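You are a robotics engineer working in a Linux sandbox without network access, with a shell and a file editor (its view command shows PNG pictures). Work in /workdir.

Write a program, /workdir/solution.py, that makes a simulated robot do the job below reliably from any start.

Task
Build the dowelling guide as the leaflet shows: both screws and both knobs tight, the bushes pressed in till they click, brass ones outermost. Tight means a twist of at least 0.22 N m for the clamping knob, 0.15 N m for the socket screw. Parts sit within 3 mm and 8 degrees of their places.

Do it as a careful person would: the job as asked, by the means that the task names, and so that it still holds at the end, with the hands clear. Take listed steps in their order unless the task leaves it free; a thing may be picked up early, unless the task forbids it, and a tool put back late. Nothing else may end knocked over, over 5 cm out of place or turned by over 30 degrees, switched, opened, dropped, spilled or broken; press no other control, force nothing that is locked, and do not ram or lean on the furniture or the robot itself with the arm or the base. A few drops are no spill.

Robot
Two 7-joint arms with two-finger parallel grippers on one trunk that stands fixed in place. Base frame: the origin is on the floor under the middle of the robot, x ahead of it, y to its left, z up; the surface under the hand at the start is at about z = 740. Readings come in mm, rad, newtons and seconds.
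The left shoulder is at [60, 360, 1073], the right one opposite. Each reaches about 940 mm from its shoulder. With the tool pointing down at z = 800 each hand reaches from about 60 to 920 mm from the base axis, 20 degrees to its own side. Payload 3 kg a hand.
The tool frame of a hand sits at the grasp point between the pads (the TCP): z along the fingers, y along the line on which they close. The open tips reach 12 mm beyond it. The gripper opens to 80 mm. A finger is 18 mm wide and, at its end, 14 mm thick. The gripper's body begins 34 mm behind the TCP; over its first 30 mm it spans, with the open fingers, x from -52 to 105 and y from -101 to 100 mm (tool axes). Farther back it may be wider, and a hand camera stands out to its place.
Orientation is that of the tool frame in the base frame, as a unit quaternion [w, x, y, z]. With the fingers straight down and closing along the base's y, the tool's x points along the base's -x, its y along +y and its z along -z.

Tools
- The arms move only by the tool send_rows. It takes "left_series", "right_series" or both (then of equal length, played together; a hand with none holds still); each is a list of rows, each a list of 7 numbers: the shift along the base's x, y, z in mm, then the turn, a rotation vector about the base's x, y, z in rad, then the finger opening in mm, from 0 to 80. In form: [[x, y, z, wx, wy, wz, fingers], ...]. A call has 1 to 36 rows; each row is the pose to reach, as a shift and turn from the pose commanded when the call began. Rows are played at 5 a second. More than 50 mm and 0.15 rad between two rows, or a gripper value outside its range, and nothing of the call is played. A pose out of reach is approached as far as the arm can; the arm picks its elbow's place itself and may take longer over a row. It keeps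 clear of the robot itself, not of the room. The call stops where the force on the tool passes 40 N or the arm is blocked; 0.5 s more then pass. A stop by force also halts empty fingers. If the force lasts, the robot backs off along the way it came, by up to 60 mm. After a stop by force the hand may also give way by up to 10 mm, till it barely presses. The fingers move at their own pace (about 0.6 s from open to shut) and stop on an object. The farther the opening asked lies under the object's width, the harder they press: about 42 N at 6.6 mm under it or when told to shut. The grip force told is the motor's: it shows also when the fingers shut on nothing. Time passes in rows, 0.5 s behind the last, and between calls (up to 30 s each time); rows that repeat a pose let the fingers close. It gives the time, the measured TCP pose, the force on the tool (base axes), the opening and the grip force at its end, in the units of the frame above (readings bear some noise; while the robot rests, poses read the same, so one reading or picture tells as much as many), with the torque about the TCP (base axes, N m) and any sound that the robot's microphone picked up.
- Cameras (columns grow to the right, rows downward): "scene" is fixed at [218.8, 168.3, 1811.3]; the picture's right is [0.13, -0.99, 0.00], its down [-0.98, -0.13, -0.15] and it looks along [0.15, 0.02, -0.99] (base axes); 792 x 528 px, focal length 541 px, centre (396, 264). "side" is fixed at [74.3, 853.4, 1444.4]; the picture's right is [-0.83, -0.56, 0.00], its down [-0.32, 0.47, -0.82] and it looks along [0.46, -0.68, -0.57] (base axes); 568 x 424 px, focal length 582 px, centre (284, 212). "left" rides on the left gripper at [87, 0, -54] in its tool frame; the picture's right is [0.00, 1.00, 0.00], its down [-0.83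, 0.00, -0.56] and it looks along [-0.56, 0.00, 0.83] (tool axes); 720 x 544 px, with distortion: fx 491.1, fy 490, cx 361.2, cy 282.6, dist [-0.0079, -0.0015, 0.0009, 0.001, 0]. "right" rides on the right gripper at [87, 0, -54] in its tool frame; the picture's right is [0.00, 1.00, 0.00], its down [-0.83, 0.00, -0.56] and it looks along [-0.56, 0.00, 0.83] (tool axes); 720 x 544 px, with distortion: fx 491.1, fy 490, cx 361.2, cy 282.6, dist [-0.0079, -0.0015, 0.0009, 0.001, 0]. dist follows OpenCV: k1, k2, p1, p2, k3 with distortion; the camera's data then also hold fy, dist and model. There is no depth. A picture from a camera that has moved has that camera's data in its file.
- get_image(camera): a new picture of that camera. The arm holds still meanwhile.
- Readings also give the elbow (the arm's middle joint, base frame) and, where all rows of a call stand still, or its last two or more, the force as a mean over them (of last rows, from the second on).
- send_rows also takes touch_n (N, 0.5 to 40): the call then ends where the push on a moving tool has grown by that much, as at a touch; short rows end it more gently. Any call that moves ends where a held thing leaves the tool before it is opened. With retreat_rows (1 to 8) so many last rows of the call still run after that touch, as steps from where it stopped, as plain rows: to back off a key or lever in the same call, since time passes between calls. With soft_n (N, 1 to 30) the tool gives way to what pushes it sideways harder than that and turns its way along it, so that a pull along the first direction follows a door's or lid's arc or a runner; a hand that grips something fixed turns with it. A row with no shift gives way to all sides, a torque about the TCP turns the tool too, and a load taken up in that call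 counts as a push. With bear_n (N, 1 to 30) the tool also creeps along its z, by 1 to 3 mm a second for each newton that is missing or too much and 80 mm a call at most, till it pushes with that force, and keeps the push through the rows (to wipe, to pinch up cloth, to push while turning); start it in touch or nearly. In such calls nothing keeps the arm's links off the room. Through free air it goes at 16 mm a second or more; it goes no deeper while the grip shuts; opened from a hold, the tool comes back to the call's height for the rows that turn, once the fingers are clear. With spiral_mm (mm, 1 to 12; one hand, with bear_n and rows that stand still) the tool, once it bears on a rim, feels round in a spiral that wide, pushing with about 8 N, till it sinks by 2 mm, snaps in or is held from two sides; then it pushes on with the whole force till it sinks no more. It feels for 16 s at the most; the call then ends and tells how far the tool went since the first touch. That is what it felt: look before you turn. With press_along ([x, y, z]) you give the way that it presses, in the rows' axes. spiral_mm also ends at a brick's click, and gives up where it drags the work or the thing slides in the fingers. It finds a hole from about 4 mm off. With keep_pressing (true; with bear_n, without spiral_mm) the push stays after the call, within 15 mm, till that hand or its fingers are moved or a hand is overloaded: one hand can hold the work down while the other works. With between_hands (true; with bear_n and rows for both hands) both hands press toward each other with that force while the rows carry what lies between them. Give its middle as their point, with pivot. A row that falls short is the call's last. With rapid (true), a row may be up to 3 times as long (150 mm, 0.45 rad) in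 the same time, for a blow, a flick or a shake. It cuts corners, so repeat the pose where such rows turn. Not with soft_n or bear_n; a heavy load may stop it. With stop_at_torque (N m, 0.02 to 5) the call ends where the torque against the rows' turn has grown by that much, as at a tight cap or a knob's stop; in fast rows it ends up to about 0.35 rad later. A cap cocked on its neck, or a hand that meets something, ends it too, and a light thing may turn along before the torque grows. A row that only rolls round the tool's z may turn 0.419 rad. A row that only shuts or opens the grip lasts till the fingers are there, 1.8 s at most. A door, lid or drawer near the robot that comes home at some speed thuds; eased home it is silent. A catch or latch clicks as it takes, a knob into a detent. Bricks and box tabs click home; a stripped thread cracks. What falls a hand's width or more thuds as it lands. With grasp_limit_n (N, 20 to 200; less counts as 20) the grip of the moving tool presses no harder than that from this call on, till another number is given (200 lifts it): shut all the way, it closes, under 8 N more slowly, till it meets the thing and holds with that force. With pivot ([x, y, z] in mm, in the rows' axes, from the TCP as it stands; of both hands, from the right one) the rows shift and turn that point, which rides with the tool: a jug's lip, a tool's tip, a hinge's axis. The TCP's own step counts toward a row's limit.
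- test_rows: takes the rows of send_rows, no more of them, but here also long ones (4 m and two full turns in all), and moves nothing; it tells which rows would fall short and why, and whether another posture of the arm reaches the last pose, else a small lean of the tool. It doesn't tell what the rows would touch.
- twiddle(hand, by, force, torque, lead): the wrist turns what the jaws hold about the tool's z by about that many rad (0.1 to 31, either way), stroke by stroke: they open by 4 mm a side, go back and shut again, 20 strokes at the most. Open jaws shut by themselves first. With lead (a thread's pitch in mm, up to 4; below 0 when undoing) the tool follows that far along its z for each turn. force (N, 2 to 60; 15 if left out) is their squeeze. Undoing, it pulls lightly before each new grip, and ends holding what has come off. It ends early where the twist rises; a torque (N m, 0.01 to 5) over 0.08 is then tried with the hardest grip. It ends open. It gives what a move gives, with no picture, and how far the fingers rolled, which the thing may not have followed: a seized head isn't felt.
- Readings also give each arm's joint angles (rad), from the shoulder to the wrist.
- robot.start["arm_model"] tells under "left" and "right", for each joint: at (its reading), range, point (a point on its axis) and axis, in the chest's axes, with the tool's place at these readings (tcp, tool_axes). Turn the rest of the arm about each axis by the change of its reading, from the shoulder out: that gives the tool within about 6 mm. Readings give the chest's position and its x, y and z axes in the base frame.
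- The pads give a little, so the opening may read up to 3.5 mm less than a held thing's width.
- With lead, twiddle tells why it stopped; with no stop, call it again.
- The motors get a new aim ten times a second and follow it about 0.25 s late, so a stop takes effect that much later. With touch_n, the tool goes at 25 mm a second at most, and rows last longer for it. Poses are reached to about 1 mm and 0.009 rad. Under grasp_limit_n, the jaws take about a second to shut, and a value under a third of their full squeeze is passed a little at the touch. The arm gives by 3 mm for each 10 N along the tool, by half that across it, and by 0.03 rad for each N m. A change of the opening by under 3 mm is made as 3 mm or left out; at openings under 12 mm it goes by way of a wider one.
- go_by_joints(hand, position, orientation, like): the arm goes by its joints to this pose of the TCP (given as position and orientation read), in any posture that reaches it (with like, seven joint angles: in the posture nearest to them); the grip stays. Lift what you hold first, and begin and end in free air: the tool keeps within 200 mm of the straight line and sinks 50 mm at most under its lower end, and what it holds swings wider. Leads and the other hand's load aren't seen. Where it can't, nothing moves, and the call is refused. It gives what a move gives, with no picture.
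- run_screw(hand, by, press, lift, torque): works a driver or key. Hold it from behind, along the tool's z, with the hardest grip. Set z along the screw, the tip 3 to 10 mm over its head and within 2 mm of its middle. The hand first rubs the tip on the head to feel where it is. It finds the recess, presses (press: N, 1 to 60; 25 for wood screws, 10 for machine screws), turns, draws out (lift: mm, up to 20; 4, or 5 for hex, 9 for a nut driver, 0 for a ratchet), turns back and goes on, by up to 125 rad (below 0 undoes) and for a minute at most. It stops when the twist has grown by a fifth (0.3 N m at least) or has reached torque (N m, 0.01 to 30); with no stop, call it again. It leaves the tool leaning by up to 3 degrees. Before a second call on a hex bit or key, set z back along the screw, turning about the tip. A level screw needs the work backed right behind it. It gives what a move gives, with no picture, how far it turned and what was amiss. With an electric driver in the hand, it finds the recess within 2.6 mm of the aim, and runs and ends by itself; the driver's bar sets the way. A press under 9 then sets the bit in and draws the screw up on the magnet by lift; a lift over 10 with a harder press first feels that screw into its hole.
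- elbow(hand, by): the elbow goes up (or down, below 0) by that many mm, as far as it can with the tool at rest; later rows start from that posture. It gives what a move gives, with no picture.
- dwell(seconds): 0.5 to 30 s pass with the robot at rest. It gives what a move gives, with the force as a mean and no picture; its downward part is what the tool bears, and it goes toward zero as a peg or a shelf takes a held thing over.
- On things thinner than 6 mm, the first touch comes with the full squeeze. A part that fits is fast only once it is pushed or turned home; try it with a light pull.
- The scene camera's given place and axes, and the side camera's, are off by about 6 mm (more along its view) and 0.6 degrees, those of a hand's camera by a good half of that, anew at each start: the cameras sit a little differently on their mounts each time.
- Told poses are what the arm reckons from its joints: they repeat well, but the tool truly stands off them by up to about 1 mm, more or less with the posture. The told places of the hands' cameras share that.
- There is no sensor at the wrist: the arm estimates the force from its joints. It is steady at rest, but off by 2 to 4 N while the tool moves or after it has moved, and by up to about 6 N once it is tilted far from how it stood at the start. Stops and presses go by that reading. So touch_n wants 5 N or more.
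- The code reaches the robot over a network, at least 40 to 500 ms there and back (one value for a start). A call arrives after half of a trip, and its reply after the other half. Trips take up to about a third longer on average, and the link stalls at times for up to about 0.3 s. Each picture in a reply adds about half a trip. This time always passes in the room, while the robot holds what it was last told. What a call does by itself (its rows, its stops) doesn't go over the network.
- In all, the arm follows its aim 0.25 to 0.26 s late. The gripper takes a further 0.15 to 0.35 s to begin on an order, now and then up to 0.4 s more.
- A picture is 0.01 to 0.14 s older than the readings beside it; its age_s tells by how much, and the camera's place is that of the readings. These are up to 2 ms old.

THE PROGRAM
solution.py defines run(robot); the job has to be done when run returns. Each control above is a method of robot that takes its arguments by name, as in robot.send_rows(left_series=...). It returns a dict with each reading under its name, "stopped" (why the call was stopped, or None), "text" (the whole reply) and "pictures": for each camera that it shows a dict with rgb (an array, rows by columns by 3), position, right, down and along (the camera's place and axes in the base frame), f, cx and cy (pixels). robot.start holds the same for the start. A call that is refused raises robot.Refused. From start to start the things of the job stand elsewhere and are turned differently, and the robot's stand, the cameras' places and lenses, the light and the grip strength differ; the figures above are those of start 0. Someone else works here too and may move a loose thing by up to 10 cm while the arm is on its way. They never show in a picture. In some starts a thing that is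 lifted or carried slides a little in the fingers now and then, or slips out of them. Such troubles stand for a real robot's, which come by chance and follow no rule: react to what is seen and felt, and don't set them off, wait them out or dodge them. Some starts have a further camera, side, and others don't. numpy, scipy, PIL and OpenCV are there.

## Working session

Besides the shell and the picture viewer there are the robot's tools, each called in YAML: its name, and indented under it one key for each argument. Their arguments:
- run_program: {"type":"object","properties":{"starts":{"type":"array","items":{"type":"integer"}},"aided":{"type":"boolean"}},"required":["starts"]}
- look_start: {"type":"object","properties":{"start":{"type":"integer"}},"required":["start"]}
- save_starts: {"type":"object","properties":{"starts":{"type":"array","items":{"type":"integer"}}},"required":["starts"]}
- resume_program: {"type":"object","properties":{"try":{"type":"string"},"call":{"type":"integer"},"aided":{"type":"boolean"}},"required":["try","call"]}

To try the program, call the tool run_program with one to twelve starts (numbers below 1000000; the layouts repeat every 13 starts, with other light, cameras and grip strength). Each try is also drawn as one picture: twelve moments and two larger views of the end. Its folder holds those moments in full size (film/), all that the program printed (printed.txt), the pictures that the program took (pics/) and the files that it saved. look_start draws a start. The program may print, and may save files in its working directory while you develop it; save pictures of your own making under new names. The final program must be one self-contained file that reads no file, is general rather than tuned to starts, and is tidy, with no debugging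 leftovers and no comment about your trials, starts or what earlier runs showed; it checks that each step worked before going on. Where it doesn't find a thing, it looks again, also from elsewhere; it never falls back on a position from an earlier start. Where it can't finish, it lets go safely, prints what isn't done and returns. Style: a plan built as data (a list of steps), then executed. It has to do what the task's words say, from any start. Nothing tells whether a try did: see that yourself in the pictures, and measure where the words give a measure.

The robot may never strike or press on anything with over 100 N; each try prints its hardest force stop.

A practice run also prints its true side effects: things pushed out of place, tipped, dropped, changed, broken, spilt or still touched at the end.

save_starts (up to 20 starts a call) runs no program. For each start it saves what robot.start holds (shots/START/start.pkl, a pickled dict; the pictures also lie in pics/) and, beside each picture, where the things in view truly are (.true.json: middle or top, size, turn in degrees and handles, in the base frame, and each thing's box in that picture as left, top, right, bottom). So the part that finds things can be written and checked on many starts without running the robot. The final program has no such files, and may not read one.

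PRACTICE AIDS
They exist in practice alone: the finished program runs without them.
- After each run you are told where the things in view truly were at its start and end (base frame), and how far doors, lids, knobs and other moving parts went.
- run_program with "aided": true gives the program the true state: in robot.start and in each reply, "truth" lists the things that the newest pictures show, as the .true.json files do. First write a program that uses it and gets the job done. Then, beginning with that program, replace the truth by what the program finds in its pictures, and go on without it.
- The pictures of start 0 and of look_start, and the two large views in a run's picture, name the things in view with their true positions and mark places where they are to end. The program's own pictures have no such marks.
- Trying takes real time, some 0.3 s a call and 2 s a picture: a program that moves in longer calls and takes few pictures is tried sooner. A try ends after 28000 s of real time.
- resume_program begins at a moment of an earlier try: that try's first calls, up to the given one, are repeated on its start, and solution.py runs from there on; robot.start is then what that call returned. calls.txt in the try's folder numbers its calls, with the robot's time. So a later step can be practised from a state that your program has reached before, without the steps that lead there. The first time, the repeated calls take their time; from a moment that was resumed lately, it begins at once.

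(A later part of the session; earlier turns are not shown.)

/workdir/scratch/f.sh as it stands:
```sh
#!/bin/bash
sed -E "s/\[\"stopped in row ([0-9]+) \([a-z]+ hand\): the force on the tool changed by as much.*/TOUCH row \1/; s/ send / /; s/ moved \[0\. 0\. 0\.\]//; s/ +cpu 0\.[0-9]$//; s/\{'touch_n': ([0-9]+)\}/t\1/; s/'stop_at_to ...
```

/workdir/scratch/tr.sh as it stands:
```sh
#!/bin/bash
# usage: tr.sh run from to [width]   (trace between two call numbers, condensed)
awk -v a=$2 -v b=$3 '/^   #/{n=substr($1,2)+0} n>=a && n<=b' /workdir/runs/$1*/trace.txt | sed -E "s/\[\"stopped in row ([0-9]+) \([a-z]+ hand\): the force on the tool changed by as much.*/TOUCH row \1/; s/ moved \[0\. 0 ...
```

```bash
cd /workdir; scratch/tr.sh 033_start86 735 790 220 | cut -c1-220 | head -90
```

```text
   #735 1276.0 r 6  p[566.0, -28.4, 838.8] F[-1.0, 0.5, 0.3] T0.05 w19.0 
   #736 pic 130 right aim_at
refit_load brass bush [565.9 -27.9 824.7] yaw -16.9 tilt 0.5 err[-0.1 -0.9 -0.3] yaw -43.0 tilt 2 grasp [-0.8 -0.3 14.1] rot 2.2  [0.96]
refit True base [584.4 -83.3 788. ] yaw -2.0 tilt 0.0 err[-0.6 -0.3 -0. ] yaw -92.0 tilt 0 moved [-0.2 -0.2 -0. ] [0.95]
refit True guide plate [564.5 -83.  805. ] yaw 178.1 tilt 0.0 err[-0.5 -1.  -0. ] yaw -92.0 tilt 0 moved [ 0.  -0.1 -0. ] [1.14]
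   #737 1277.7 r 2  p[566.7, -29.5, 838.9] F[-1.2, -0.2, -0.5] T0.11 w19.0 
   #738 1279.4 r 5 t7 p[566.7, -29.3, 825.2] F[-0.4, 0.8, 1.1] T0.16 w19.0 TOUCH row 5
   #739 1280.7 r 2 t7 p[566.8, -29.1, 825.1] F[0.2, 0.6, 0.4] T0.17 w19.0 TOUCH row 2
   #740 1282.0 r 1  p[566.7, -29.1, 825.1] F[0.1, 0.6, -0.3] T0.17 w32.0 
   #741 1283.8 r 5  p[566.8, -29.6, 869.8] F[0.3, 0.8, -0.4] T-0.01 w32.0 
   #742 pic 131 right confirm
refit True base [584.5 -83.2 788. ] yaw -2.0 tilt 0.0 err[-0.5 -0.2 -0. ] yaw -92.0 tilt 0 moved [ 0.1  0.1 -0. ] [0.83]
refit True guide plate [564.6 -82.7 805. ] yaw 178.1 tilt 0.0 err[-0.4 -0.7 -0. ] yaw -92.0 tilt 0 moved [ 0.   0.2 -0. ] [1.12]
refit True brass bush [566.8 -28.3 809.9] yaw -16.9 tilt 0.0 err[-0.2 -0.3 -1.1] yaw -43.0 tilt 0 moved [0.4 0.5 0. ] [1.03]
   #744 1286.6 r 6  p[567.3, -31.3, 843.9] F[-0.6, -0.3, 0.9] T0.14 w0.0 
   #745 1288.1 r 4 t7 p[566.7, -31.7, 833.0] F[0.3, 0.0, 1.4] T0.18 w0.0 TOUCH row 4
   #746 1289.3 r 2 t7 p[566.7, -31.6, 833.0] F[-0.2, 0.5, 0.7] T0.1 w0.0 TOUCH row 2
   #747 1292.2 r 12  p[568.2, -32.4, 831.7] F[-0.8, -0.6, 4.6] T0.09 w9.9 ['heard: snap', 'stopped in row 11 (right hand): the force on the tool passed its limit at 45 N (the readings are from after the stop); the comman
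   #748 1293.5 r 3  p[565.9, -31.1, 839.2] F[0.8, 0.4, -1.8] T0.03 w0.0 
   #749 1294.8 r 1  p[565.9, -31.0, 839.2] F[0.8, 0.3, -1.8] T0.03 w40.0 
   #750 1296.5 r 5  p[565.8, -31.1, 884.5] F[-0.3, 0.8, -3.0] T0.21 w40.0 
   #751 pic 132 right confirm
refit True base [585.  -82.7 788. ] yaw -2.1 tilt 0.0 err[-0.   0.3 -0. ] yaw -92.0 tilt 0 moved [ 0.5  0.5 -0. ] [0.88]
refit True guide plate [565.1 -79.1 805. ] yaw 178.0 tilt 0.0 err[ 0.1  2.9 -0. ] yaw -92.0 tilt 0 moved [ 0.1  3.1 -0. ] [1.07]
refit True brass bush [566.9 -28.5 809.9] yaw -17.3 tilt 0.0 err[-0.1 -0.5 -0.1] yaw -42.0 tilt 0 moved [-0.1 -3.4  0. ] [0.53, 1.04]
   #753 1301.3 r 15  p[563.4, -28.6, 922.7] F[-0.7, 1.1, -0.4] T0.0 w29.9 
   #754 pic 133 right inspect
   #756 1305.6 r 15  p[567.7, -24.7, 923.2] F[-0.5, 1.2, -0.9] T0.01 w29.9 
   #757 pic 134 right inspect
   #759 1309.9 r 15  p[571.2, -29.6, 922.0] F[-0.3, 0.9, -0.8] T0.24 w29.9 
   #760 pic 135 right inspect
inspect True brass bush [567.4 -27.8 809.1] yaw -16.8 tilt 2.6 err[ 0.4  0.2 -0.9] yaw -42.0 tilt 0 moved [ 0.5  0.7 -0.8] [1.0]
PRINT press a brass bush in: the brass bush does not sit in its place
   #762 1314.0 r 13  p[440.8, -470.5, 1040.5] F[-0.7, 1.2, -1.4] T0.09 w29.9 
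   #763 1316.8 l 11  p[439.3, 470.4, 1039.9] F[1.0, 1.2, 1.2] T0.2 w30.9 
   #764 pic 136 right photograph
   #765 1318.7 l 3  p[440.0, 470.2, 1040.2] F[0.6, 1.0, 1.5] T0.08 w30.9 
   #766 pic 137 right photograph
   #767 1321.7 l 10  p[439.5, 469.8, 1040.0] F[1.2, 0.8, 2.1] T0.12 w30.9 
   #768 pic 138 right photograph
   #769 1323.4 l 3  p[439.6, 470.0, 1040.0] F[1.7, 0.9, 2.1] T0.16 w30.9 
   #770 pic 139 right photograph
   #771 1326.3 l 9  p[439.5, 470.7, 1039.9] F[1.5, 0.2, 2.6] T0.07 w30.9 
   #772 pic 140 right photograph
   #773 1328.1 l 3  p[439.2, 469.5, 1039.9] F[1.1, 0.4, 3.0] T0.14 w30.9 
   #774 pic 141 right photograph
   #775 1330.5 l 7  p[439.8, 470.2, 1039.9] F[1.9, 1.5, 3.3] T-0.01 w30.9 
   #776 pic 142 right photograph
   #777 1332.1 l 3  p[439.8, 470.3, 1040.0] F[1.7, 1.8, 3.7] T0.03 w30.9 
   #778 pic 143 right photograph
   #779 1336.2 l 15  p[654.1, -74.3, 1015.5] F[0.8, 0.2, -0.1] T0.18 w20.0 
   #780 pic 144 left photograph
   #781 1338.0 l 3  p[676.7, -99.3, 1018.9] F[1.8, 0.6, 1.6] T-0.05 w20.0 ['left hand out of reach, approached as far as the arm can: row 2 (row 2: the arm is stretched; short by 16.0 mm and 0.0 rad)']
   #782 pic 145 left photograph
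   #783 1341.0 l 9  p[636.9, 80.3, 1086.9] F[0.6, -0.8, -0.1] T-0.04 w20.0 
   #784 pic 146 left photograph
   #785 1342.6 l 3  p[660.9, 49.3, 1118.5] F[0.4, 1.6, 1.4] T-0.1 w20.0 
   #786 pic 147 left photograph
   #787 1345.6 l 9  p[655.5, 116.2, 1015.7] F[2.5, 0.9, 0.3] T-0.07 w20.0 
   #788 pic 148 left photograph
   #789 1347.2 l 3  p[686.9, 78.1, 1019.1] F[1.6, -0.1, 2.0] T-0.05 w20.0 
   #790 pic 149 left photograph
```

```bash
cd /workdir; scratch/tr.sh 033_start86 791 990 220 | grep -v -E "photograph|^   #[0-9]+ [0-9.]+ l " | cut -c1-200 | head -120; tail -3 runs/033_start86/trace.txt | cut -c1-200
```

```text
survey 
      work board [540.2 -84.9 746. ] yaw -180.0 tilt 0.0 
      base [585.  -82.7 788. ] yaw -2.1 tilt 0.0 err[-0.   0.3 -0. ] yaw -92.0 tilt 0
      stand [ 616.9 -275.6  763. ] yaw -90.8 tilt 0.0 
      washer rest [620.3  99.9 759. ] yaw 90.0 tilt 0.0 
      guide plate [565.1 -79.1 805. ] yaw 178.0 tilt 0.0 err[ 0.1  2.9 -0. ] yaw -92.0 tilt 0
      stop bar [613.1 -84.3 784. ] yaw -2.0 tilt 0.0 err[-0.9 -0.3 -0. ] yaw -92.0 tilt 0
      hex key [ 683.9 -274.5  809.7] yaw 179.7 tilt 1.8 
      knob [ 562.  -168.   823.8] yaw 84.4 tilt 0.0 err[-1.   0.  -1.2] yaw -156.0 tilt 0
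      knob [568.1   4.  824.5] yaw -38.7 tilt 0.0 err[ 0.1 -0.  -0.5] yaw 142.0 tilt 0
      brass bush [567.4 -27.8 809.1] yaw -16.8 tilt 2.6 err[ 0.4  0.2 -0.9] yaw -42.0 tilt 0
      brass bush [ 563.  -136.4  809.9] yaw 13.7 tilt 0.0 err[-1.  -0.4 -0.1] yaw -71.0 tilt 0
      washer [568.4   3.7 811. ] yaw 132.7 tilt 0.0 err[ 0.4 -0.3 -0. ] yaw 35.0 tilt 0
      washer [ 562.1 -168.4  811. ] yaw -76.6 tilt 0.0 err[-0.9 -0.4 -0. ] yaw -163.0 tilt 0
      steel bush [ 564.3 -100.5  809.9] yaw 58.1 tilt 0.0 err[-0.7 -0.5 -0.1] yaw -41.0 tilt 0
      steel bush [565.6 -64.6 809.9] yaw 27.9 tilt 0.0 err[-0.4 -0.6 -0.1] yaw 158.0 tilt 0
      screw [614.8 -38.1 785.4] yaw 112.0 tilt 0.0 err[-0.2 -1.1  0.4] yaw -160.0 tilt 0
      screw [ 611.5 -130.2  785.6] yaw 103.2 tilt 0.0 err[-0.5 -1.2  0.6] yaw -96.0 tilt 0
      spacer [568.4   4.1 789. ] yaw -1.9 tilt 0.0 err[ 0.4  0.1 -0. ] yaw -2.0 tilt 0
      spacer [ 561.5 -167.9  789. ] yaw 88.5 tilt 0.0 err[-1.5  0.1 -0. ] yaw 179.0 tilt 0  [0.81, 0.81, 0.87, 0.75, 1.07, 1.0] cpu 3.6
plan_pick cost 9.0 right p[566.7 -30.8 824.1] lean 3 yaw 86 held[ 1.8 -1.8 25. ] psi 0 w 19.8 o 31.8
   #798 1365.0 r 25  p[563.5, -28.1, 921.8] F[-1.2, 0.5, -1.5] T-0.15 w29.9 
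   #799 pic 152 right inspect
   #801 1369.3 r 15  p[568.5, -23.3, 922.4] F[-0.5, 0.6, -0.8] T0.15 w29.9 
   #802 pic 153 right inspect
   #804 1373.7 r 15  p[571.9, -29.8, 921.6] F[-0.6, 0.9, -1.0] T0.11 w29.9 
   #805 pic 154 right inspect
inspect True brass bush [567.4 -27.7 809. ] yaw -48.9 tilt 1.4 err[ 0.4  0.3 -1. ] yaw -42.0 tilt 0 moved [ 0.   0.2 -0.1] [1.03]
plan_pick cost 8.4 right p[565.1 -32.5 822.9] lean 1 yaw 66 held[ 1.3 -4.8 24. ] psi 0 w 19.8 o 31.8
   #807 1378.2 r 13  p[564.8, -33.2, 865.3] F[-0.2, 0.3, 0.1] T0.14 w33.0 
   #808 pic 155 right approach
refit True brass bush [567.2 -27.7 809. ] yaw -39.3 tilt 1.9 err[ 0.2  0.3 -1. ] yaw -42.0 tilt 0 moved [-0.2 -0.   0.1] [1.04]
   #809 1380.0 r 3  p[564.8, -33.7, 852.8] F[-0.5, 0.0, -0.5] T0.15 w33.0 
   #810 1382.4 r 8 t7 p[565.4, -32.6, 822.2] F[-0.9, 0.6, 0.5] T0.12 w33.0 TOUCH row 8
   #811 1383.6 r 2 t7 p[565.5, -32.6, 822.2] F[-1.1, 0.5, 2.8] T0.08 w33.0 
   #812 1384.7 r 1  p[564.9, -32.0, 822.1] F[-3.0, 1.7, 4.0] T0.14 w17.9 
   #813 1386.9 r 7  p[565.4, -32.6, 871.1] F[-0.3, 1.1, -2.3] T-0.12 w17.9 ['heard: pop']
   #814 pic 156 right pick
refit_load brass bush [567.2 -28.  858.4] yaw -39.3 tilt 0.3 err[ 0.2  0.  -0.6] yaw -45.0 tilt 1 grasp [-4.6 -0.1 12.9] rot 1.6  [0.91]
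plan_put cost 1.4 right p[566.8 -30.  823.7] lean 2 yaw 88 held[ 1.2 -4.8 22.7] psi 2 w 19 o 31
plan_put cost 1.4 right p[566.8 -30.  823.7] lean 2 yaw 88 held[ 1.2 -4.8 22.7] psi 2 w 19 o 31
   #816 1389.4 r 5  p[566.4, -30.5, 875.8] F[-1.2, 0.8, -0.6] T0.07 w17.9 
   #817 pic 157 right aim_at
refit_load brass bush [566.6 -25.4 862.7] yaw -17.3 tilt 0.4 err[-0.4  0.6 -1.3] yaw -23.0 tilt 1 grasp [-4.6 -0.3 13.3] rot 1.4  [0.9]
refit True base [584.9 -83.4 788. ] yaw -2.0 tilt 0.0 err[-0.1 -0.4 -0. ] yaw -92.0 tilt 0 moved [-0.1 -0.7 -0. ] [0.81]
refit True guide plate [565.  -83.1 805. ] yaw 178.1 tilt 0.0 err[-0.  -1.1 -0. ] yaw -92.0 tilt 0 moved [-0.1 -3.3 -0. ] [1.12]
   #818 1391.8 r 6  p[566.8, -34.1, 837.8] F[0.2, 0.9, -0.6] T0.07 w17.9 
   #819 pic 158 right aim_at
refit_load brass bush [566.9 -29.1 824.8] yaw -16.8 tilt 3.0 err[-0.1 -0.1 -1.2] yaw -22.0 tilt 1 grasp [-4.6 -0.3 13.2] rot 1.8  [0.97]
refit True base [584.7 -83.5 788. ] yaw -1.9 tilt 0.0 err[-0.3 -0.5 -0. ] yaw -92.0 tilt 0 moved [-0.2 -0.  -0. ] [0.96]
refit True guide plate [564.8 -83.2 805. ] yaw 178.1 tilt 0.0 err[-0.2 -1.2 -0. ] yaw -92.0 tilt 0 moved [-0.  -0.1 -0. ] [1.13]
   #820 1393.4 r 2  p[566.6, -33.7, 838.3] F[-0.7, 0.5, -0.5] T0.16 w17.9 
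   #821 1395.2 r 5 t7 p[566.9, -32.5, 823.6] F[-0.8, 0.2, 1.5] T0.09 w17.9 TOUCH row 5
   #822 1396.3 r 2 t7 p[566.8, -32.6, 823.4] F[-1.7, 0.6, 5.6] T0.15 w17.9 
   #823 1398.5 r 1  p[566.7, -32.7, 823.6] F[-0.7, -0.8, -1.1] T0.09 w30.9 
   #824 1400.2 r 5  p[566.2, -33.6, 866.2] F[-0.8, 0.6, -0.6] T0.29 w30.9 
   #825 1401.3 r 2  p[566.8, -32.6, 868.0] F[-0.7, 0.7, -0.4] T0.04 w30.9 
   #826 pic 159 right confirm
refit True base [584.8 -83.5 788. ] yaw -2.0 tilt 0.0 err[-0.2 -0.5 -0. ] yaw -92.0 tilt 0 moved [ 0.1 -0.1 -0. ] [0.83]
refit True guide plate [564.9 -83.1 805. ] yaw 178.1 tilt 0.0 err[-0.1 -1.1 -0. ] yaw -92.0 tilt 0 moved [ 0.   0.2 -0. ] [1.13]
refit True brass bush [566.9 -28.8 809.9] yaw -17.0 tilt 0.0 err[-0.1  0.2 -1.1] yaw -23.0 tilt 0 moved [0.2 0.3 0. ] [0.98]
STEP 22 take the hands away call 826 t 1401.3 real 2460
   #828 1405.4 r 13  p[439.7, -470.4, 1040.4] F[-0.3, 2.2, -1.6] T0.05 w30.9 
PRINT The dowelling guide is built.
STEP 22 take the hands away call 826 t 1401.3 real 2460
   #828 1405.4 send r 13  p[439.7, -470.4, 1040.4] F[-0.3, 2.2, -1.6] T0.05 w30.9 
PRINT The dowelling guide is built.
```

```bash
cd /workdir; timeout 100 python3 scratch/sh.py 033_start86:132:all 033_start86:133:all
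```

```text
(no output)
```

View /workdir/scratch/o.png

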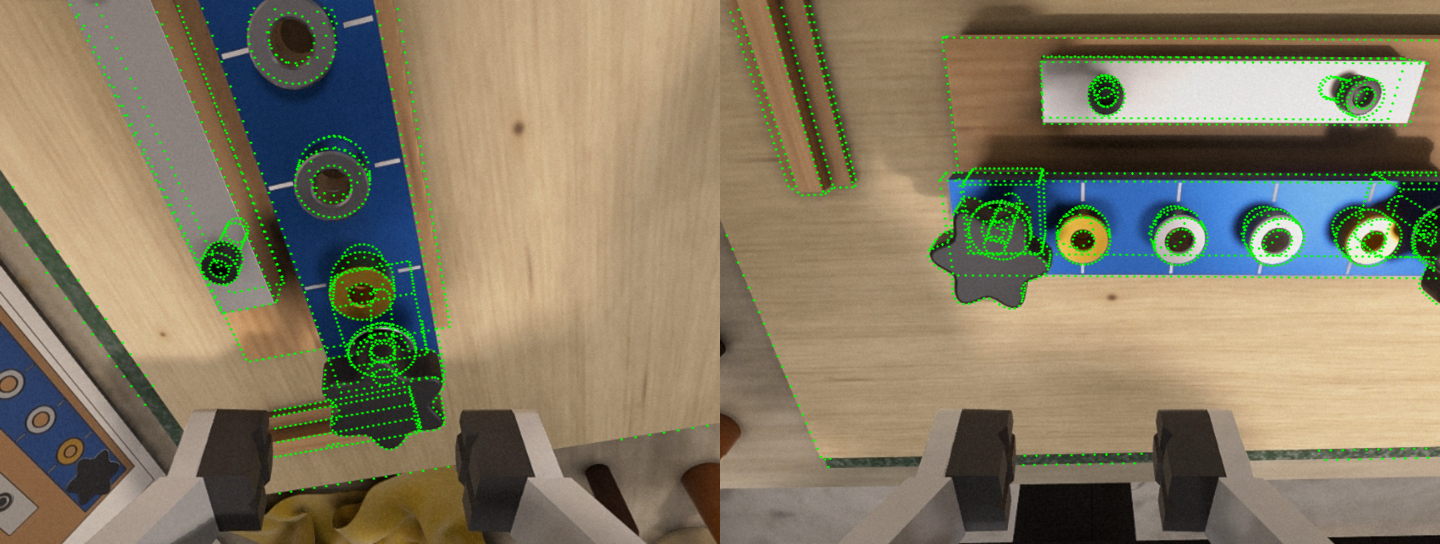

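```bash
cd /workdir; cp -r src scratch/src_033; grep -v -E "photograph|calibrate$" runs/033_start88/trace.txt | awk '/STEP 1 /{p=1} p' | grep -v -E "^   #[0-9]+ [0-9.]+ send l" | scratch/f.sh 200 | grep -v -E "^      (work|stand|washer|hex|knob|steel|spacer|guide|screw|base)" | head -90
```

```text
STEP 1 lay the stop bar in the recess call 57 t 68.7 real 111
plan_pick NONE  cpu 3.1
   #61 96.8 r 22  p[698.5, -53.9, 861.7] F[1.0, 0.2, 0.9] T-0.01 w30.1 
   #62 pic 28 right inspect
   #64 98.0 r 2  p[698.5, -53.5, 867.9] F[-0.7, 0.1, -0.2] T-0.29 w30.1 
   #65 102.0 r 17  p[683.3, -74.6, 859.4] F[-0.9, 0.0, 1.1] T-0.1 w30.1 
   #66 pic 29 right inspect
   #68 103.2 r 2  p[682.9, -74.8, 868.0] F[0.8, 0.0, 1.3] T-0.23 w30.1 
   #69 106.5 r 14  p[706.1, -58.0, 861.7] F[1.2, -0.1, 0.4] T-0.02 w30.1 
   #70 pic 30 right inspect
inspect True stop bar [701.7 -56.7 749. ] yaw -3.0 tilt 0.0  moved [-0.   0.1 -0. ] [1.21, 1.15]
plan_pick NONE  cpu 2.7
plan_drag left [698.2   3.  770. ] lean 0 shift [-6.  16.5  0. ]  cpu 21.6
   #72 134.8 r 15  p[440.6, -469.3, 1040.1] F[0.9, -0.2, 0.6] T-0.12 w30.1 
survey 
      brass bush [290.5 252.3 749.9] yaw 179.1 tilt 180.0 err[ 0.5 -0.7 -0.1] yaw -29.0 tilt 180
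      brass bush [688.6  42.5 748.8] yaw 1.6 tilt 74.0 err[-0.4 -0.5 -0.2] yaw -50.0 tilt 73
      stop bar [696.8 -40.8 748. ] yaw 177.3 tilt 2.4 err[ 0.8 -0.8 -1. ] yaw -93.0 tilt 180  [1.14, 1.05, 1.14, 1.05, 1.14, 1.05] cpu 4.4
plan_pick NONE  cpu 2.8
   #118 202.4 r 25  p[693.3, -39.2, 861.3] F[0.4, 0.1, 1.3] T-0.04 w30.1 
   #119 pic 47 right inspect
   #121 203.6 r 2  p[693.6, -39.5, 875.4] F[-0.1, 1.3, 0.4] T-0.17 w30.1 
   #122 208.4 r 21  p[678.5, -59.6, 858.4] F[0.5, 0.1, 0.6] T-0.04 w30.1 
   #123 pic 48 right inspect
   #125 209.6 r 2  p[678.3, -59.6, 867.5] F[-0.6, 0.2, 0.0] T-0.28 w30.1 
   #126 213.0 r 14  p[701.3, -41.2, 861.3] F[0.9, 0.6, 0.5] T0.08 w30.1 
   #127 pic 49 right inspect
inspect True stop bar [696.4 -40.6 749. ] yaw 177.2 tilt 0.0 err[ 0.4 -0.6  0. ] yaw -93.0 tilt 180 moved [-0.4  0.2  1. ] [1.28, 1.27]
plan_pick cost 85.0 right p[694.6  23.8 765.8] lean 27 yaw 90 held[  0.  -64.5  26.4] psi 22 w 22 o 35  cpu 2.2
   #129 216.5 r 2  p[701.0, -41.2, 875.6] F[1.1, 0.0, 0.5] T-0.15 w30.1 
   #130 222.7 r 28  p[684.9, 40.6, 803.2] F[-1.1, -0.4, 0.5] T0.02 w35.1 
   #131 pic 50 right approach
refit True stop bar [696.3 -40.5 749. ] yaw 177.3 tilt 0.0 err[ 0.3 -0.5  0. ] yaw -93.0 tilt 180 moved [-0.1  0.1  0. ] [1.34]
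   #132 224.0 r 3  p[687.0, 36.6, 792.1] F[0.2, 0.1, 0.1] T-0.17 w35.1 
   #133 226.2 r 8 t7 p[695.2, 24.5, 766.1] F[0.0, -0.7, 0.7] T-0.03 w35.1 TOUCH row 8
   #134 227.2 r 2 t7 p[695.2, 24.6, 766.0] F[-1.5, -1.0, 6.1] T-0.01 w35.1 
   #135 228.2 r 1  p[695.3, 25.3, 765.7] F[-1.4, 0.4, 4.6] T-0.08 w22.6 
   #136 230.2 r 7  p[695.6, 24.4, 813.3] F[-0.4, 0.4, -1.8] T-0.38 w21.6 
   #137 231.2 r 2  p[695.5, 25.2, 815.3] F[-0.3, 0.0, -1.0] T-0.34 w21.6 
   #138 pic 51 right pick
refit_load stop bar [703.9 -42.1 792.6] yaw -177.3 tilt 15.4 err[-4.1 -6.1 15.6] yaw -83.0 tilt 158 grasp [52.   0.7 47.6] rot 28.2  [0.51, 0.53, 0.76, 0.44, 0.57]
plan_put cost 19.2 right p[559.   83.2 802.4] lean 28 yaw 91 held[  0.  -68.3  26.4] psi 28 w 24 o 29
plan_put cost 19.2 right p[559.   83.2 802.4] lean 28 yaw 91 held[  0.  -68.3  26.4] psi 28 w 24 o 29
   #140 233.9 r 11  p[559.2, 85.5, 885.7] F[-0.7, 0.7, 0.5] T-0.07 w0.0 ['stopped in row 10 (right hand): the held thing left the tool
PRINT lay the stop bar in the recess: the stop bar slipped out of the right hand
   #142 238.2 r 18  p[440.6, -469.2, 1040.4] F[0.4, 0.4, 0.4] T-0.18 w0.0 
   #143 240.2 go_b r 0  p[440.2, -468.8, 1040.2] F[-0.1, -0.3, 0.7] T-0.03 w0.0 
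   #178 pic 68 left inspect
   #182 pic 69 left inspect
   #186 pic 70 left inspect
inspect False stop bar [257.7 -12.1 751.2] yaw -86.3 tilt 90.8 err[-370.3  -92.1  -18.8] yaw -25.0 tilt 162 [0.21, 0.21, 0.2, 0.21, 0.21, 0.2] cpu 1.4
   #190 pic 71 left inspect
   #193 pic 72 left inspect
   #196 pic 73 left inspect
inspect False stop bar [629.4  82.5 760.5] yaw 62.4 tilt 6.2 err[ 1.4  2.5 -9.5] yaw -25.0 tilt 162 [0.35, 0.35, 0.35, 0.35, 0.35, 0.35] cpu 1.4
   #199 pic 74 left inspect
   #203 pic 75 left inspect
   #207 pic 76 left inspect
inspect False stop bar [ 257.4 -169.9  750.9] yaw -177.2 tilt 89.7 err[-370.6 -249.9  -19.1] yaw -25.0 tilt 162 [0.25, 0.26, 0.25, 0.25, 0.26, 0.25] cpu 1.3
survey 
      brass bush [290.5 252.3 749.9] yaw 179.1 tilt 180.0 err[ 0.5 -0.7 -0.1] yaw -29.0 tilt 180
      brass bush [697.6  40.9 748.6] yaw 16.9 tilt 82.4 err[ 1.6 -0.1 -0.4] yaw -77.0 tilt 90  [0.25, 0.26, 0.25, 0.25, 0.26, 0.25] cpu 13.3
   #211 pic 77 left inspect
   #214 pic 78 left inspect
   #217 pic 79 left inspect
inspect False stop bar [559.   14.9 784. ] yaw -0.0 tilt 0.0 err[-69.  -65.1  14. ] yaw -25.0 tilt 162 [0.0, 0.0, 0.0, 0.0, 0.0, 0.0] cpu 1.5
   #220 352.3 go_b l 0  p[439.4, 468.8, 1039.9] F[0.9, -0.2, 2.5] T0.11 w30.0 
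   #255 pic 96 left inspect
   #258 pic 97 left inspect
   #261 pic 98 left inspect
inspect False stop bar [628.8  82.8 759.8] yaw 62.6 tilt 6.6 err[  0.8   2.8 -10.2] yaw -25.0 tilt 162 [0.38, 0.38, 0.34, 0.38, 0.38, 0.34] cpu 1.5
   #298 pic 115 left inspect
   #301 pic 116 left inspect
   #304 pic 117 left inspect
inspect False stop bar [627.9  83.8 762.6] yaw 62.1 tilt 7.8 err[-0.1  3.8 -7.4] yaw -25.0 tilt 162 [0.38, 0.38, 0.32, 0.38, 0.38, 0.32] cpu 1.5
   #307 pic 118 left inspect
   #311 pic 119 left inspect
   #315 pic 120 left inspect
inspect False stop bar [267.2 -27.7 750.9] yaw 176.7 tilt 91.1 err[-360.8 -107.7  -19.1] yaw -25.0 tilt 162 [0.37, 0.36, 0.34, 0.37, 0.36, 0.34] cpu 1.3
   #318 484.9 go_b l 0  p[439.5, 468.4, 1040.5] F[-1.5, 1.2, 1.3] T0.0 w30.0 
   #320 491.4 r 29  p[273.8, 41.9, 865.0] F[0.0, 0.3, 0.8] T-0.14 w30.0 
   #321 pic 121 right inspect
   #323 495.2 r 15  p[276.5, 48.4, 865.3] F[0.1, 1.4, 0.6] T-0.06 w30.0 
   #324 pic 122 right inspect
   #326 499.0 r 15  p[282.4, 44.7, 865.4] F[-0.2, 1.1, 0.1] T-0.17 w30.0 
   #327 pic 123 right inspect
inspect False stop bar [277.2  42.9 752.3] yaw -107.7 tilt 92.0 err[-350.8  -37.1  -17.7] yaw -25.0 tilt 162 [0.3, 0.3, 0.3, 0.3, 0.3, 0.3] cpu 1.5
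   #329 504.0 r 15  p[440.7, -469.5, 1039.8] F[-0.6, 1.6, -0.2] T-0.21 w30.0 
   #332 pic 124 left inspect
   #336 pic 125 left inspect
```

```bash
cd /workdir; timeout 100 python3 scratch/sh.py 033_start88:28:all 033_start88:47:all 033_start88:51:all 033_start88:72:all; ls runs/033_start88 | head -20; ls -d runs/*start{10,23,36,49,62,75}* 2>/dev/null; for r in runs/*start{10,23,62,75}; do grep -m1 "stop bar \[" $r/trace.txt | cut -c1-120; done
```

```text
calls.txt
film
film.png
log.pkl
pics
printed.txt
solution.py
state1.pkl
trace.txt
runs/002_start10
runs/015_start10
runs/021_start23
runs/029_start62
runs/031_start75
      stop bar [701.9 -55.7 749. ] yaw 177.3 tilt 0.0 
      stop bar [701.6 -56.8 749. ] yaw 177.2 tilt 0.0 grep: runs/002_start10/trace.txt: No such file or directory
grep: runs/015_start10/trace.txt: No such file or directory
```

View /workdir/scratch/o.png

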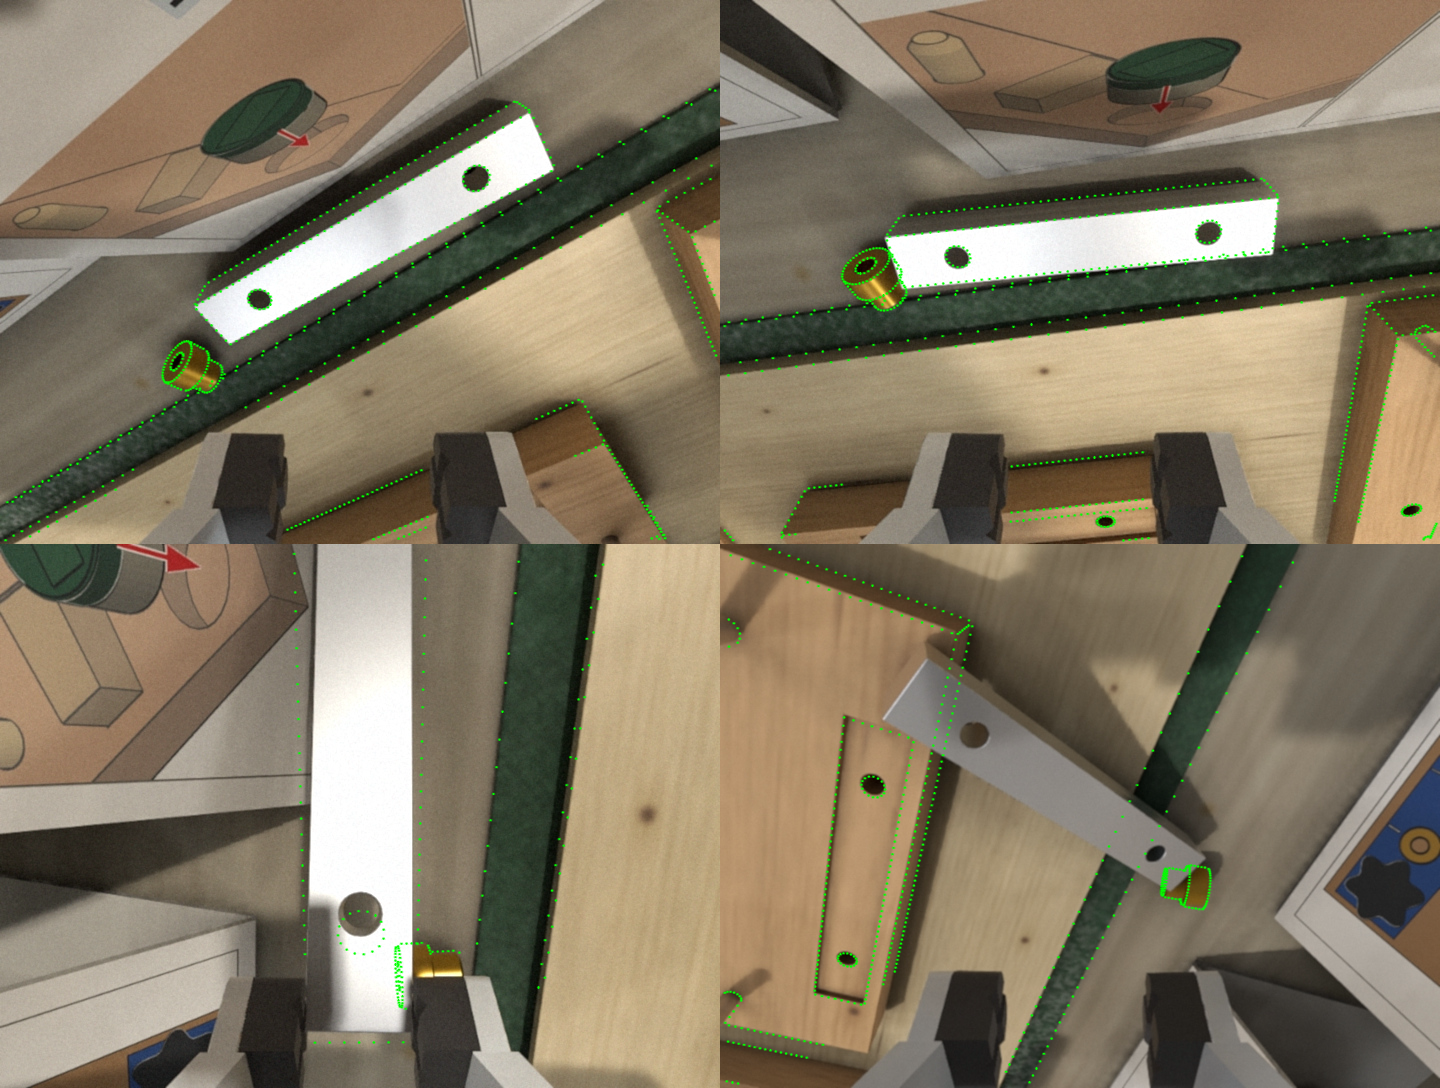

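```bash
cd /workdir; for r in runs/029_start62 runs/031_start75; do echo $r; awk '/STEP 1 /{p=1} /STEP 2 /{p=0} p' $r/trace.txt | grep -E "^(plan_|inspect|refit_load|PRINT|set_aside|hand_over)" | cut -c1-170; done; echo; grep -h -A0 -E "^refit_load stop bar" runs/03[0-3]*/trace.txt | awk '{print}' | cut -c1-170 | head -70
```

```text
runs/029_start62
plan_pick NONE moved [0. 0. 0.]  cpu 3.5
inspect True stop bar [701.8 -55.8 749. ] yaw 177.2 tilt 0.0  moved [-0.1 -0.1 -0. ] [1.2, 1.14] cpu 0.6
plan_pick NONE moved [0. 0. 0.]  cpu 2.6
plan_drag left [709.6   1.3 771.4] lean 12 shift [ 9.7 55.1  0. ] moved [0. 0. 0.]  cpu 29.3
plan_pick cost 52.0 left p[711.6  63.9 762.8] lean 19 yaw -94 held[ 0.  65.6 23.8] psi 8 w 22 o 35 moved [0. 0. 0.]  cpu 1.9
inspect True stop bar [711.9  -2.1 748.2] yaw -3.3 tilt 0.3  moved [-0.3 -0.3 -0.4] [0.99] cpu 0.5
plan_pick NONE moved [0. 0. 0.]  cpu 3.1
plan_drag left [715.  56. 769.] lean 0 shift [  0. 100.   0.] moved [0. 0. 0.]  cpu 5.3
plan_pick cost 44.7 right p[707.6  80.1 764.1] lean 16 yaw 87 held[ 0.  17.5 24.7] psi 0 w 22 o 35 moved [0. 0. 0.]  cpu 1.7
refit_load stop bar [712.7  97.7 798.7] yaw 176.2 tilt 16.2 err[1.7 0.7 0.7] yaw -94.0 tilt 177 grasp [-17.9   0.2  15.5] rot 1.3  [0.75, 0.74, 0.7, 0.55] cpu 0.0
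plan_put cost 1.7 right p[559.4  -1.8 800.9] lean 1 yaw 90 held[-0.4 17.5 24.9] psi 1 w 24 o 36   cpu 0.0
plan_put cost 1.7 right p[559.4  -1.8 800.9] lean 1 yaw 90 held[-0.4 17.5 24.9] psi 1 w 24 o 36   cpu 0.0
refit_load stop bar [559.8  15.6 862.2] yaw -179.5 tilt 0.8 err[1.8 0.6 0.2] yaw -89.0 tilt 167 grasp [-18.1   0.2  15.8] rot 1.9  [0.82] cpu 0.0
refit_load stop bar [558.9  15.2 790.8] yaw 179.6 tilt 1.0 err[ 1.9  1.2 -0.2] yaw -90.0 tilt 167 grasp [-18.3   0.4  16.5] rot 1.2  [0.83] cpu 0.0
runs/031_start75
plan_pick NONE moved [0. 0. 0.]  cpu 3.3
inspect True stop bar [701.7 -56.7 748.4] yaw 177.1 tilt 0.5  moved [ 0.1  0.1 -0.6] [1.24, 1.08] cpu 0.5
plan_pick NONE moved [0. 0. 0.]  cpu 2.5
plan_drag left [710.3   2.  770.4] lean 12 shift [  0. 100.   0.] moved [0. 0. 0.]  cpu 24.1
plan_pick cost 36.9 left p[699.8  83.9 766. ] lean 16 yaw -93 held[  0.  -42.5  26.7] psi 0 w 22 o 38 moved [0. 0. 0.]  cpu 1.0
refit_load stop bar [702.4  41.8 798.3] yaw 177.3 tilt 16.1 err[ 1.4 -0.2  0.3] yaw -92.0 tilt 179 grasp [-42.8   0.2  16.2] rot 0.5  [0.56, 0.56, 0.54, 0.24] cpu 0.0
plan_put cost 0.8 left p[558.8  57.4 800.9] lean 0 yaw -90 held[  0.3 -43.   24.9] psi 0 w 24 o 36   cpu 0.0
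plan_put cost 0.8 left p[558.8  57.4 800.9] lean 0 yaw -90 held[  0.3 -43.   24.9] psi 0 w 24 o 36   cpu 0.0
refit_load stop bar [559.3  14.4 862.3] yaw -180.0 tilt 0.3 err[ 1.3 -0.6  0.3] yaw -90.0 tilt 165 grasp [-42.8   0.2  16.3] rot 0.5  [0.56, 0.55, 0.61, 0.24] cpu 0.0
refit_load stop bar [558.7  13.9 792. ] yaw 179.7 tilt 1.4 err[ 0.7 -1.1  0. ] yaw -90.0 tilt 165 grasp [-42.8   0.4  15.6] rot 0.8  [0.65, 0.65, 0.66, 0.39] cpu 0.0

refit_load stop bar [670.5 104.9 799.7] yaw -2.4 tilt 8.2 err[ 1.5 -0.1 -0.3] yaw -92.0 tilt 0 grasp [ 0.4 -0.  17.7] rot 0.3  [0.87] cpu 0.0
--
refit_load stop bar [565.7  53.3 862.2] yaw 11.4 tilt 0.6 err[ 0.7  0.3 -0.8] yaw -78.0 tilt 8 grasp [ 0.5  0.1 18.1] rot 0.1  [0.9] cpu 0.0
--
refit_load stop bar [566.4  52.7 792. ] yaw 11.5 tilt 0.2 err[ 1.4  0.7 -1. ] yaw -78.0 tilt 8 grasp [ 0.3  0.4 17.7] rot 0.2  [0.95] cpu 0.0
--
refit_load stop bar [575.5 115.4 810.1] yaw 179.9 tilt 0.9 err[-0.5  0.4 -0.9] yaw -90.0 tilt 0 grasp [-0.3  0.3  9.4] rot 0.9  [1.0] cpu 0.0
--
refit_load stop bar [508.5 115.6 861.7] yaw 179.9 tilt 0.3 err[ 0.5 -0.4 -1.3] yaw -90.0 tilt 1 grasp [-0.2  0.7  9.7] rot 1.4  [1.06] cpu 0.0
--
refit_load stop bar [509.  115.6 792.6] yaw -179.5 tilt 0.8 err[ 0.   0.6 -0.4] yaw -89.0 tilt 1 grasp [0.1 0.5 9. ] rot 0.4  [1.27] cpu 0.0
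--
refit_load stop bar [640.7 -46.7 811.1] yaw 143.7 tilt 0.2 err[-0.3  0.3  0.1] yaw 54.0 tilt 0 grasp [-0.1  0.1  9.4] rot 0.3  [1.22] cpu 0.0
--
refit_load stop bar [559.9 -85.2 861.1] yaw 179.9 tilt 0.0 err[-0.1  0.8  0.1] yaw 90.0 tilt 0 grasp [-0.  -0.1  9.7] rot 0.4  [1.15] cpu 0.0
--
refit_load stop bar [559.1 -83.7 792.4] yaw 179.9 tilt 0.0 err[ 0.1  0.3 -0.6] yaw 90.0 tilt 0 grasp [ 0.2 -0.2  9.7] rot 0.5  [1.3] cpu 0.0
--
refit_load stop bar [642.5 111.7 809.5] yaw -161.3 tilt 0.9 err[-0.5 -0.3 -0.5] yaw -71.0 tilt 0 grasp [-0.3  0.1 10.2] rot 0.8  [1.05] cpu 0.0
--
refit_load stop bar [558.1  66.3 861.8] yaw -179.9 tilt 0.3 err[-0.9  0.3 -1.2] yaw -90.0 tilt 1 grasp [-0.2  0.3 10.6] rot 0.9  [1.25] cpu 0.0
--
refit_load stop bar [558.3  65.3 793.1] yaw -179.9 tilt 1.3 err[-0.7  0.3  0.1] yaw -90.0 tilt 1 grasp [0.  0.3 8.9] rot 0.3  [1.26] cpu 0.0
--
refit_load stop bar [559.3  65.7 793. ] yaw -179.4 tilt 0.2 err[-0.7 -0.3  1. ] yaw -89.0 tilt 0 grasp [0.  0.3 8.7] rot 0.5  [1.23] cpu 0.0
--
refit_load stop bar [624.5 -34.7 810.1] yaw -0.6 tilt 0.2 err[ 0.5  0.3 -0.9] yaw -90.0 tilt 0 grasp [-0.3  0.6  8.7] rot 0.1  [1.11] cpu 0.0
--
refit_load stop bar [558.1 -35.2 862.1] yaw 0.6 tilt 0.1 err[ 0.1 -0.2 -0.9] yaw -89.0 tilt 0 grasp [-0.1  0.6  8.4] rot 0.2  [1.14] cpu 0.0
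--
refit_load stop bar [558.9 -34.7 792.1] yaw -0.1 tilt 0.2 err[-0.1 -0.7 -0.9] yaw -90.0 tilt 0 grasp [-0.1  0.7  9. ] rot 0.1  [1.19] cpu 0.0
--
refit_load stop bar [675.9 -34.9 810.5] yaw 0.4 tilt 0.8 err[-0.1  0.1 -0.5] yaw -90.0 tilt 1 grasp [ 0.2 -0.6  8.6] rot 0.5  [1.09] cpu 0.0
--
refit_load stop bar [609.8 -35.1 861.8] yaw -0.3 tilt 0.1 err[-0.2 -0.1 -0.2] yaw -90.0 tilt 1 grasp [-0.3 -1.   8.9] rot 0.6  [1.11] cpu 0.0
--
refit_load stop bar [610.1 -35.  791.6] yaw -0.4 tilt 0.3 err[ 0.1 -0.  -0.4] yaw -90.0 tilt 1 grasp [ 0.  -1.2  8.6] rot 0.7  [1.23] cpu 0.0
--
refit_load stop bar [702.4  41.8 798.3] yaw 177.3 tilt 16.1 err[ 1.4 -0.2  0.3] yaw -92.0 tilt 179 grasp [-42.8   0.2  16.2] rot 0.5  [0.56, 0.56, 0.54, 0.24] cpu 0.0
--
refit_load stop bar [559.3  14.4 862.3] yaw -180.0 tilt 0.3 err[ 1.3 -0.6  0.3] yaw -90.0 tilt 165 grasp [-42.8   0.2  16.3] rot 0.5  [0.56, 0.55, 0.61, 0.24] cpu 0.0
--
refit_load stop bar [558.7  13.9 792. ] yaw 179.7 tilt 1.4 err[ 0.7 -1.1  0. ] yaw -90.0 tilt 165 grasp [-42.8   0.4  15.6] rot 0.8  [0.65, 0.65, 0.66, 0.39] cpu 0.0
--
refit_load stop bar [674.7 -84.3 810.9] yaw -180.0 tilt 0.3 err[-0.3  0.7 -0.1] yaw -90.0 tilt 0 grasp [-0.2  0.4  8.9] rot 0.4  [1.09] cpu 0.0
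--
refit_load stop bar [607.5 -83.5 858.8] yaw -179.8 tilt 0.3 err[-0.5  0.5 -0.2] yaw -90.0 tilt 0 grasp [-0.6  0.5 11.4] rot 0.6  [1.04] cpu 0.0
--
refit_load stop bar [609.2 -84.4 791.7] yaw -179.6 tilt 0.1 err[ 0.2  0.6 -0.3] yaw -90.0 tilt 0 grasp [ 0.1  0.4 11.8] rot 0.3  [1.25] cpu 0.0
--
refit_load stop bar [575.1 125.9 808.9] yaw 4.9 tilt 0.6 err[ 0.1 -0.1 -1.1] yaw -85.0 tilt 0 grasp [-0.2 -0.6 10.1] rot 0.2  [1.19] cpu 0.0
--
refit_load stop bar [508.6 114.3 862.6] yaw -0.0 tilt 0.2 err[-0.4  0.3 -0.4] yaw -90.0 tilt 1 grasp [-0.3 -0.4 10.5] rot 0.1  [1.28] cpu 0.0
--
refit_load stop bar [509.  115.  791.9] yaw 0.4 tilt 0.6 err[-1.  -0.  -1.1] yaw -90.0 tilt 1 grasp [-0.2 -0.6 10. ] rot 0.3  [1.22] cpu 0.0
--
refit_load stop bar [672.3 205.  800. ] yaw 178.9 tilt 7.9 err[ 1.3  0.  -1. ] yaw -91.0 tilt 0 grasp [ 0.1  0.1 17.2] rot 0.4  [0.94] cpu 0.0
--
refit_load stop bar [565.1  53.2 862.5] yaw -168.7 tilt 0.6 err[ 1.1  0.2 -1.5] yaw -79.0 tilt 8 grasp [ 0.1  0.2 17.1] rot 0.2  [0.9] cpu 0.0
--
refit_load stop bar [566.9  53.2 792.6] yaw -168.1 tilt 0.3 err[ 0.9  0.2 -0.4] yaw -78.0 tilt 8 grasp [ 0.2  0.2 16.8] rot 0.4  [0.96] cpu 0.0
--
refit_load stop bar [674.7 -84.3 810.4] yaw -0.5 tilt 0.4 err[ 0.7  0.7 -0.6] yaw -90.0 tilt 0 grasp [-0.2  0.5  9.1] rot 0.3  [1.13] cpu 0.0
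--
refit_load stop bar [608.  -85.3 862.6] yaw 0.3 tilt 0.2 err[-0.   0.7 -0.4] yaw -89.0 tilt 0 grasp [-0.   0.7  9.3] rot 0.5  [1.06] cpu 0.0
--
refit_load stop bar [609.1 -84.4 791.5] yaw -0.0 tilt 0.4 err[ 0.1  0.6 -0.5] yaw -90.0 tilt 0 grasp [-0.1  0.7  9.2] rot 0.5  [1.23] cpu 0.0
--
refit_load stop bar [575.1 115.6 810.6] yaw 179.9 tilt 0.5 err[-0.9 -0.4 -0.4] yaw -90.0 tilt 0 grasp [-0.7  0.2  9.1] rot 0.5  [1.16] cpu 0.0
--
```

```bash
cd /workdir; grep -h "slipped" runs/0[23]*/printed.txt | sed -E 's/.*: the (.*) slipped.*/\1/' | sort | uniq -c; echo; for r in runs/0[23]*; do grep -B1 "PRINT.*slipped" $r/trace.txt 2>/dev/null | sed -E 's/F\[.*stopped in/ /; s/: the held thing.*//; s/PRINT [^:]*://' | grep -v '^--' | paste - - | sed "s#^#${r#runs/} #" | cut -c1-170; done; ls -d runs/0[23]* | wc -l
```

```text
      2 brass bush
      3 guide plate
      8 socket screw
      3 spacer
      1 steel bush
      2 stop bar
      1 washer

025_start2    #96 175.5 send l 7  p[717.5, 127.0, 814.2]   row 7 (left hand)	 the spacer slipped out of the left hand
025_start2 set_aside RAISED []	 the guide plate slipped out of the left hand
025_start8    #147 239.6 send l 7  p[591.9, 100.9, 790.0]   row 2 (left hand)	 the washer slipped out of the left hand
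026_start42 set_aside RAISED []	 the socket screw slipped out of the right hand
026_start51    #312 662.1 send r 7  p[385.3, 47.4, 817.8]   row 7 (right hand)	 the spacer slipped out of the right hand
029_start55    #97 194.4 send r 7  p[639.1, 150.1, 797.5]   row 6 (right hand)	 the socket screw slipped out of the right hand
029_start56    #66 108.7 send r 7  p[641.7, -49.6, 819.8]   row 7 (right hand)	 the stop bar slipped out of the right hand
029_start56 hand_over RAISED []	 the socket screw slipped out of the left hand
029_start59 set_aside RAISED []	 the socket screw slipped out of the left hand
029_start62 set_aside RAISED []	 the socket screw slipped out of the right hand
031_start68    #896 1789.3 send r 7  p[261.3, 184.1, 792.1]   row 5 (right hand)	 the brass bush slipped out of the right hand
031_start74    #391 672.5 send r 10  p[474.1, 75.5, 868.1]   row 5 (right hand)	 the guide plate slipped out of the right hand
031_start77    #347 683.2 send l 7  p[482.2, -82.6, 812.4]   row 6 (left hand)	 the guide plate slipped out of the left hand
032_start78    #698 1185.0 send l 7  p[324.0, -8.5, 818.7]   row 6 (left hand)	 the brass bush slipped out of the left hand
032_start81 set_aside RAISED []	 the socket screw slipped out of the right hand
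032_start84    #431 755.6 send l 7  p[426.9, -208.5, 818.2]   row 7 (left hand)	 the spacer slipped out of the left hand
033_start88    #140 233.9 send r 11  p[559.2, 85.5, 885.7]   row 10 (right hand)	 the stop bar slipped out of the right hand
033_start89    #755 1263.1 send l 7  p[516.2, 201.5, 819.1]   row 6 (left hand)	 the steel bush slipped out of the left hand
033_start90 hand_over RAISED []	 the socket screw slipped out of the left hand
033_start93 set_aside RAISED []	 the socket screw slipped out of the right hand
76
```

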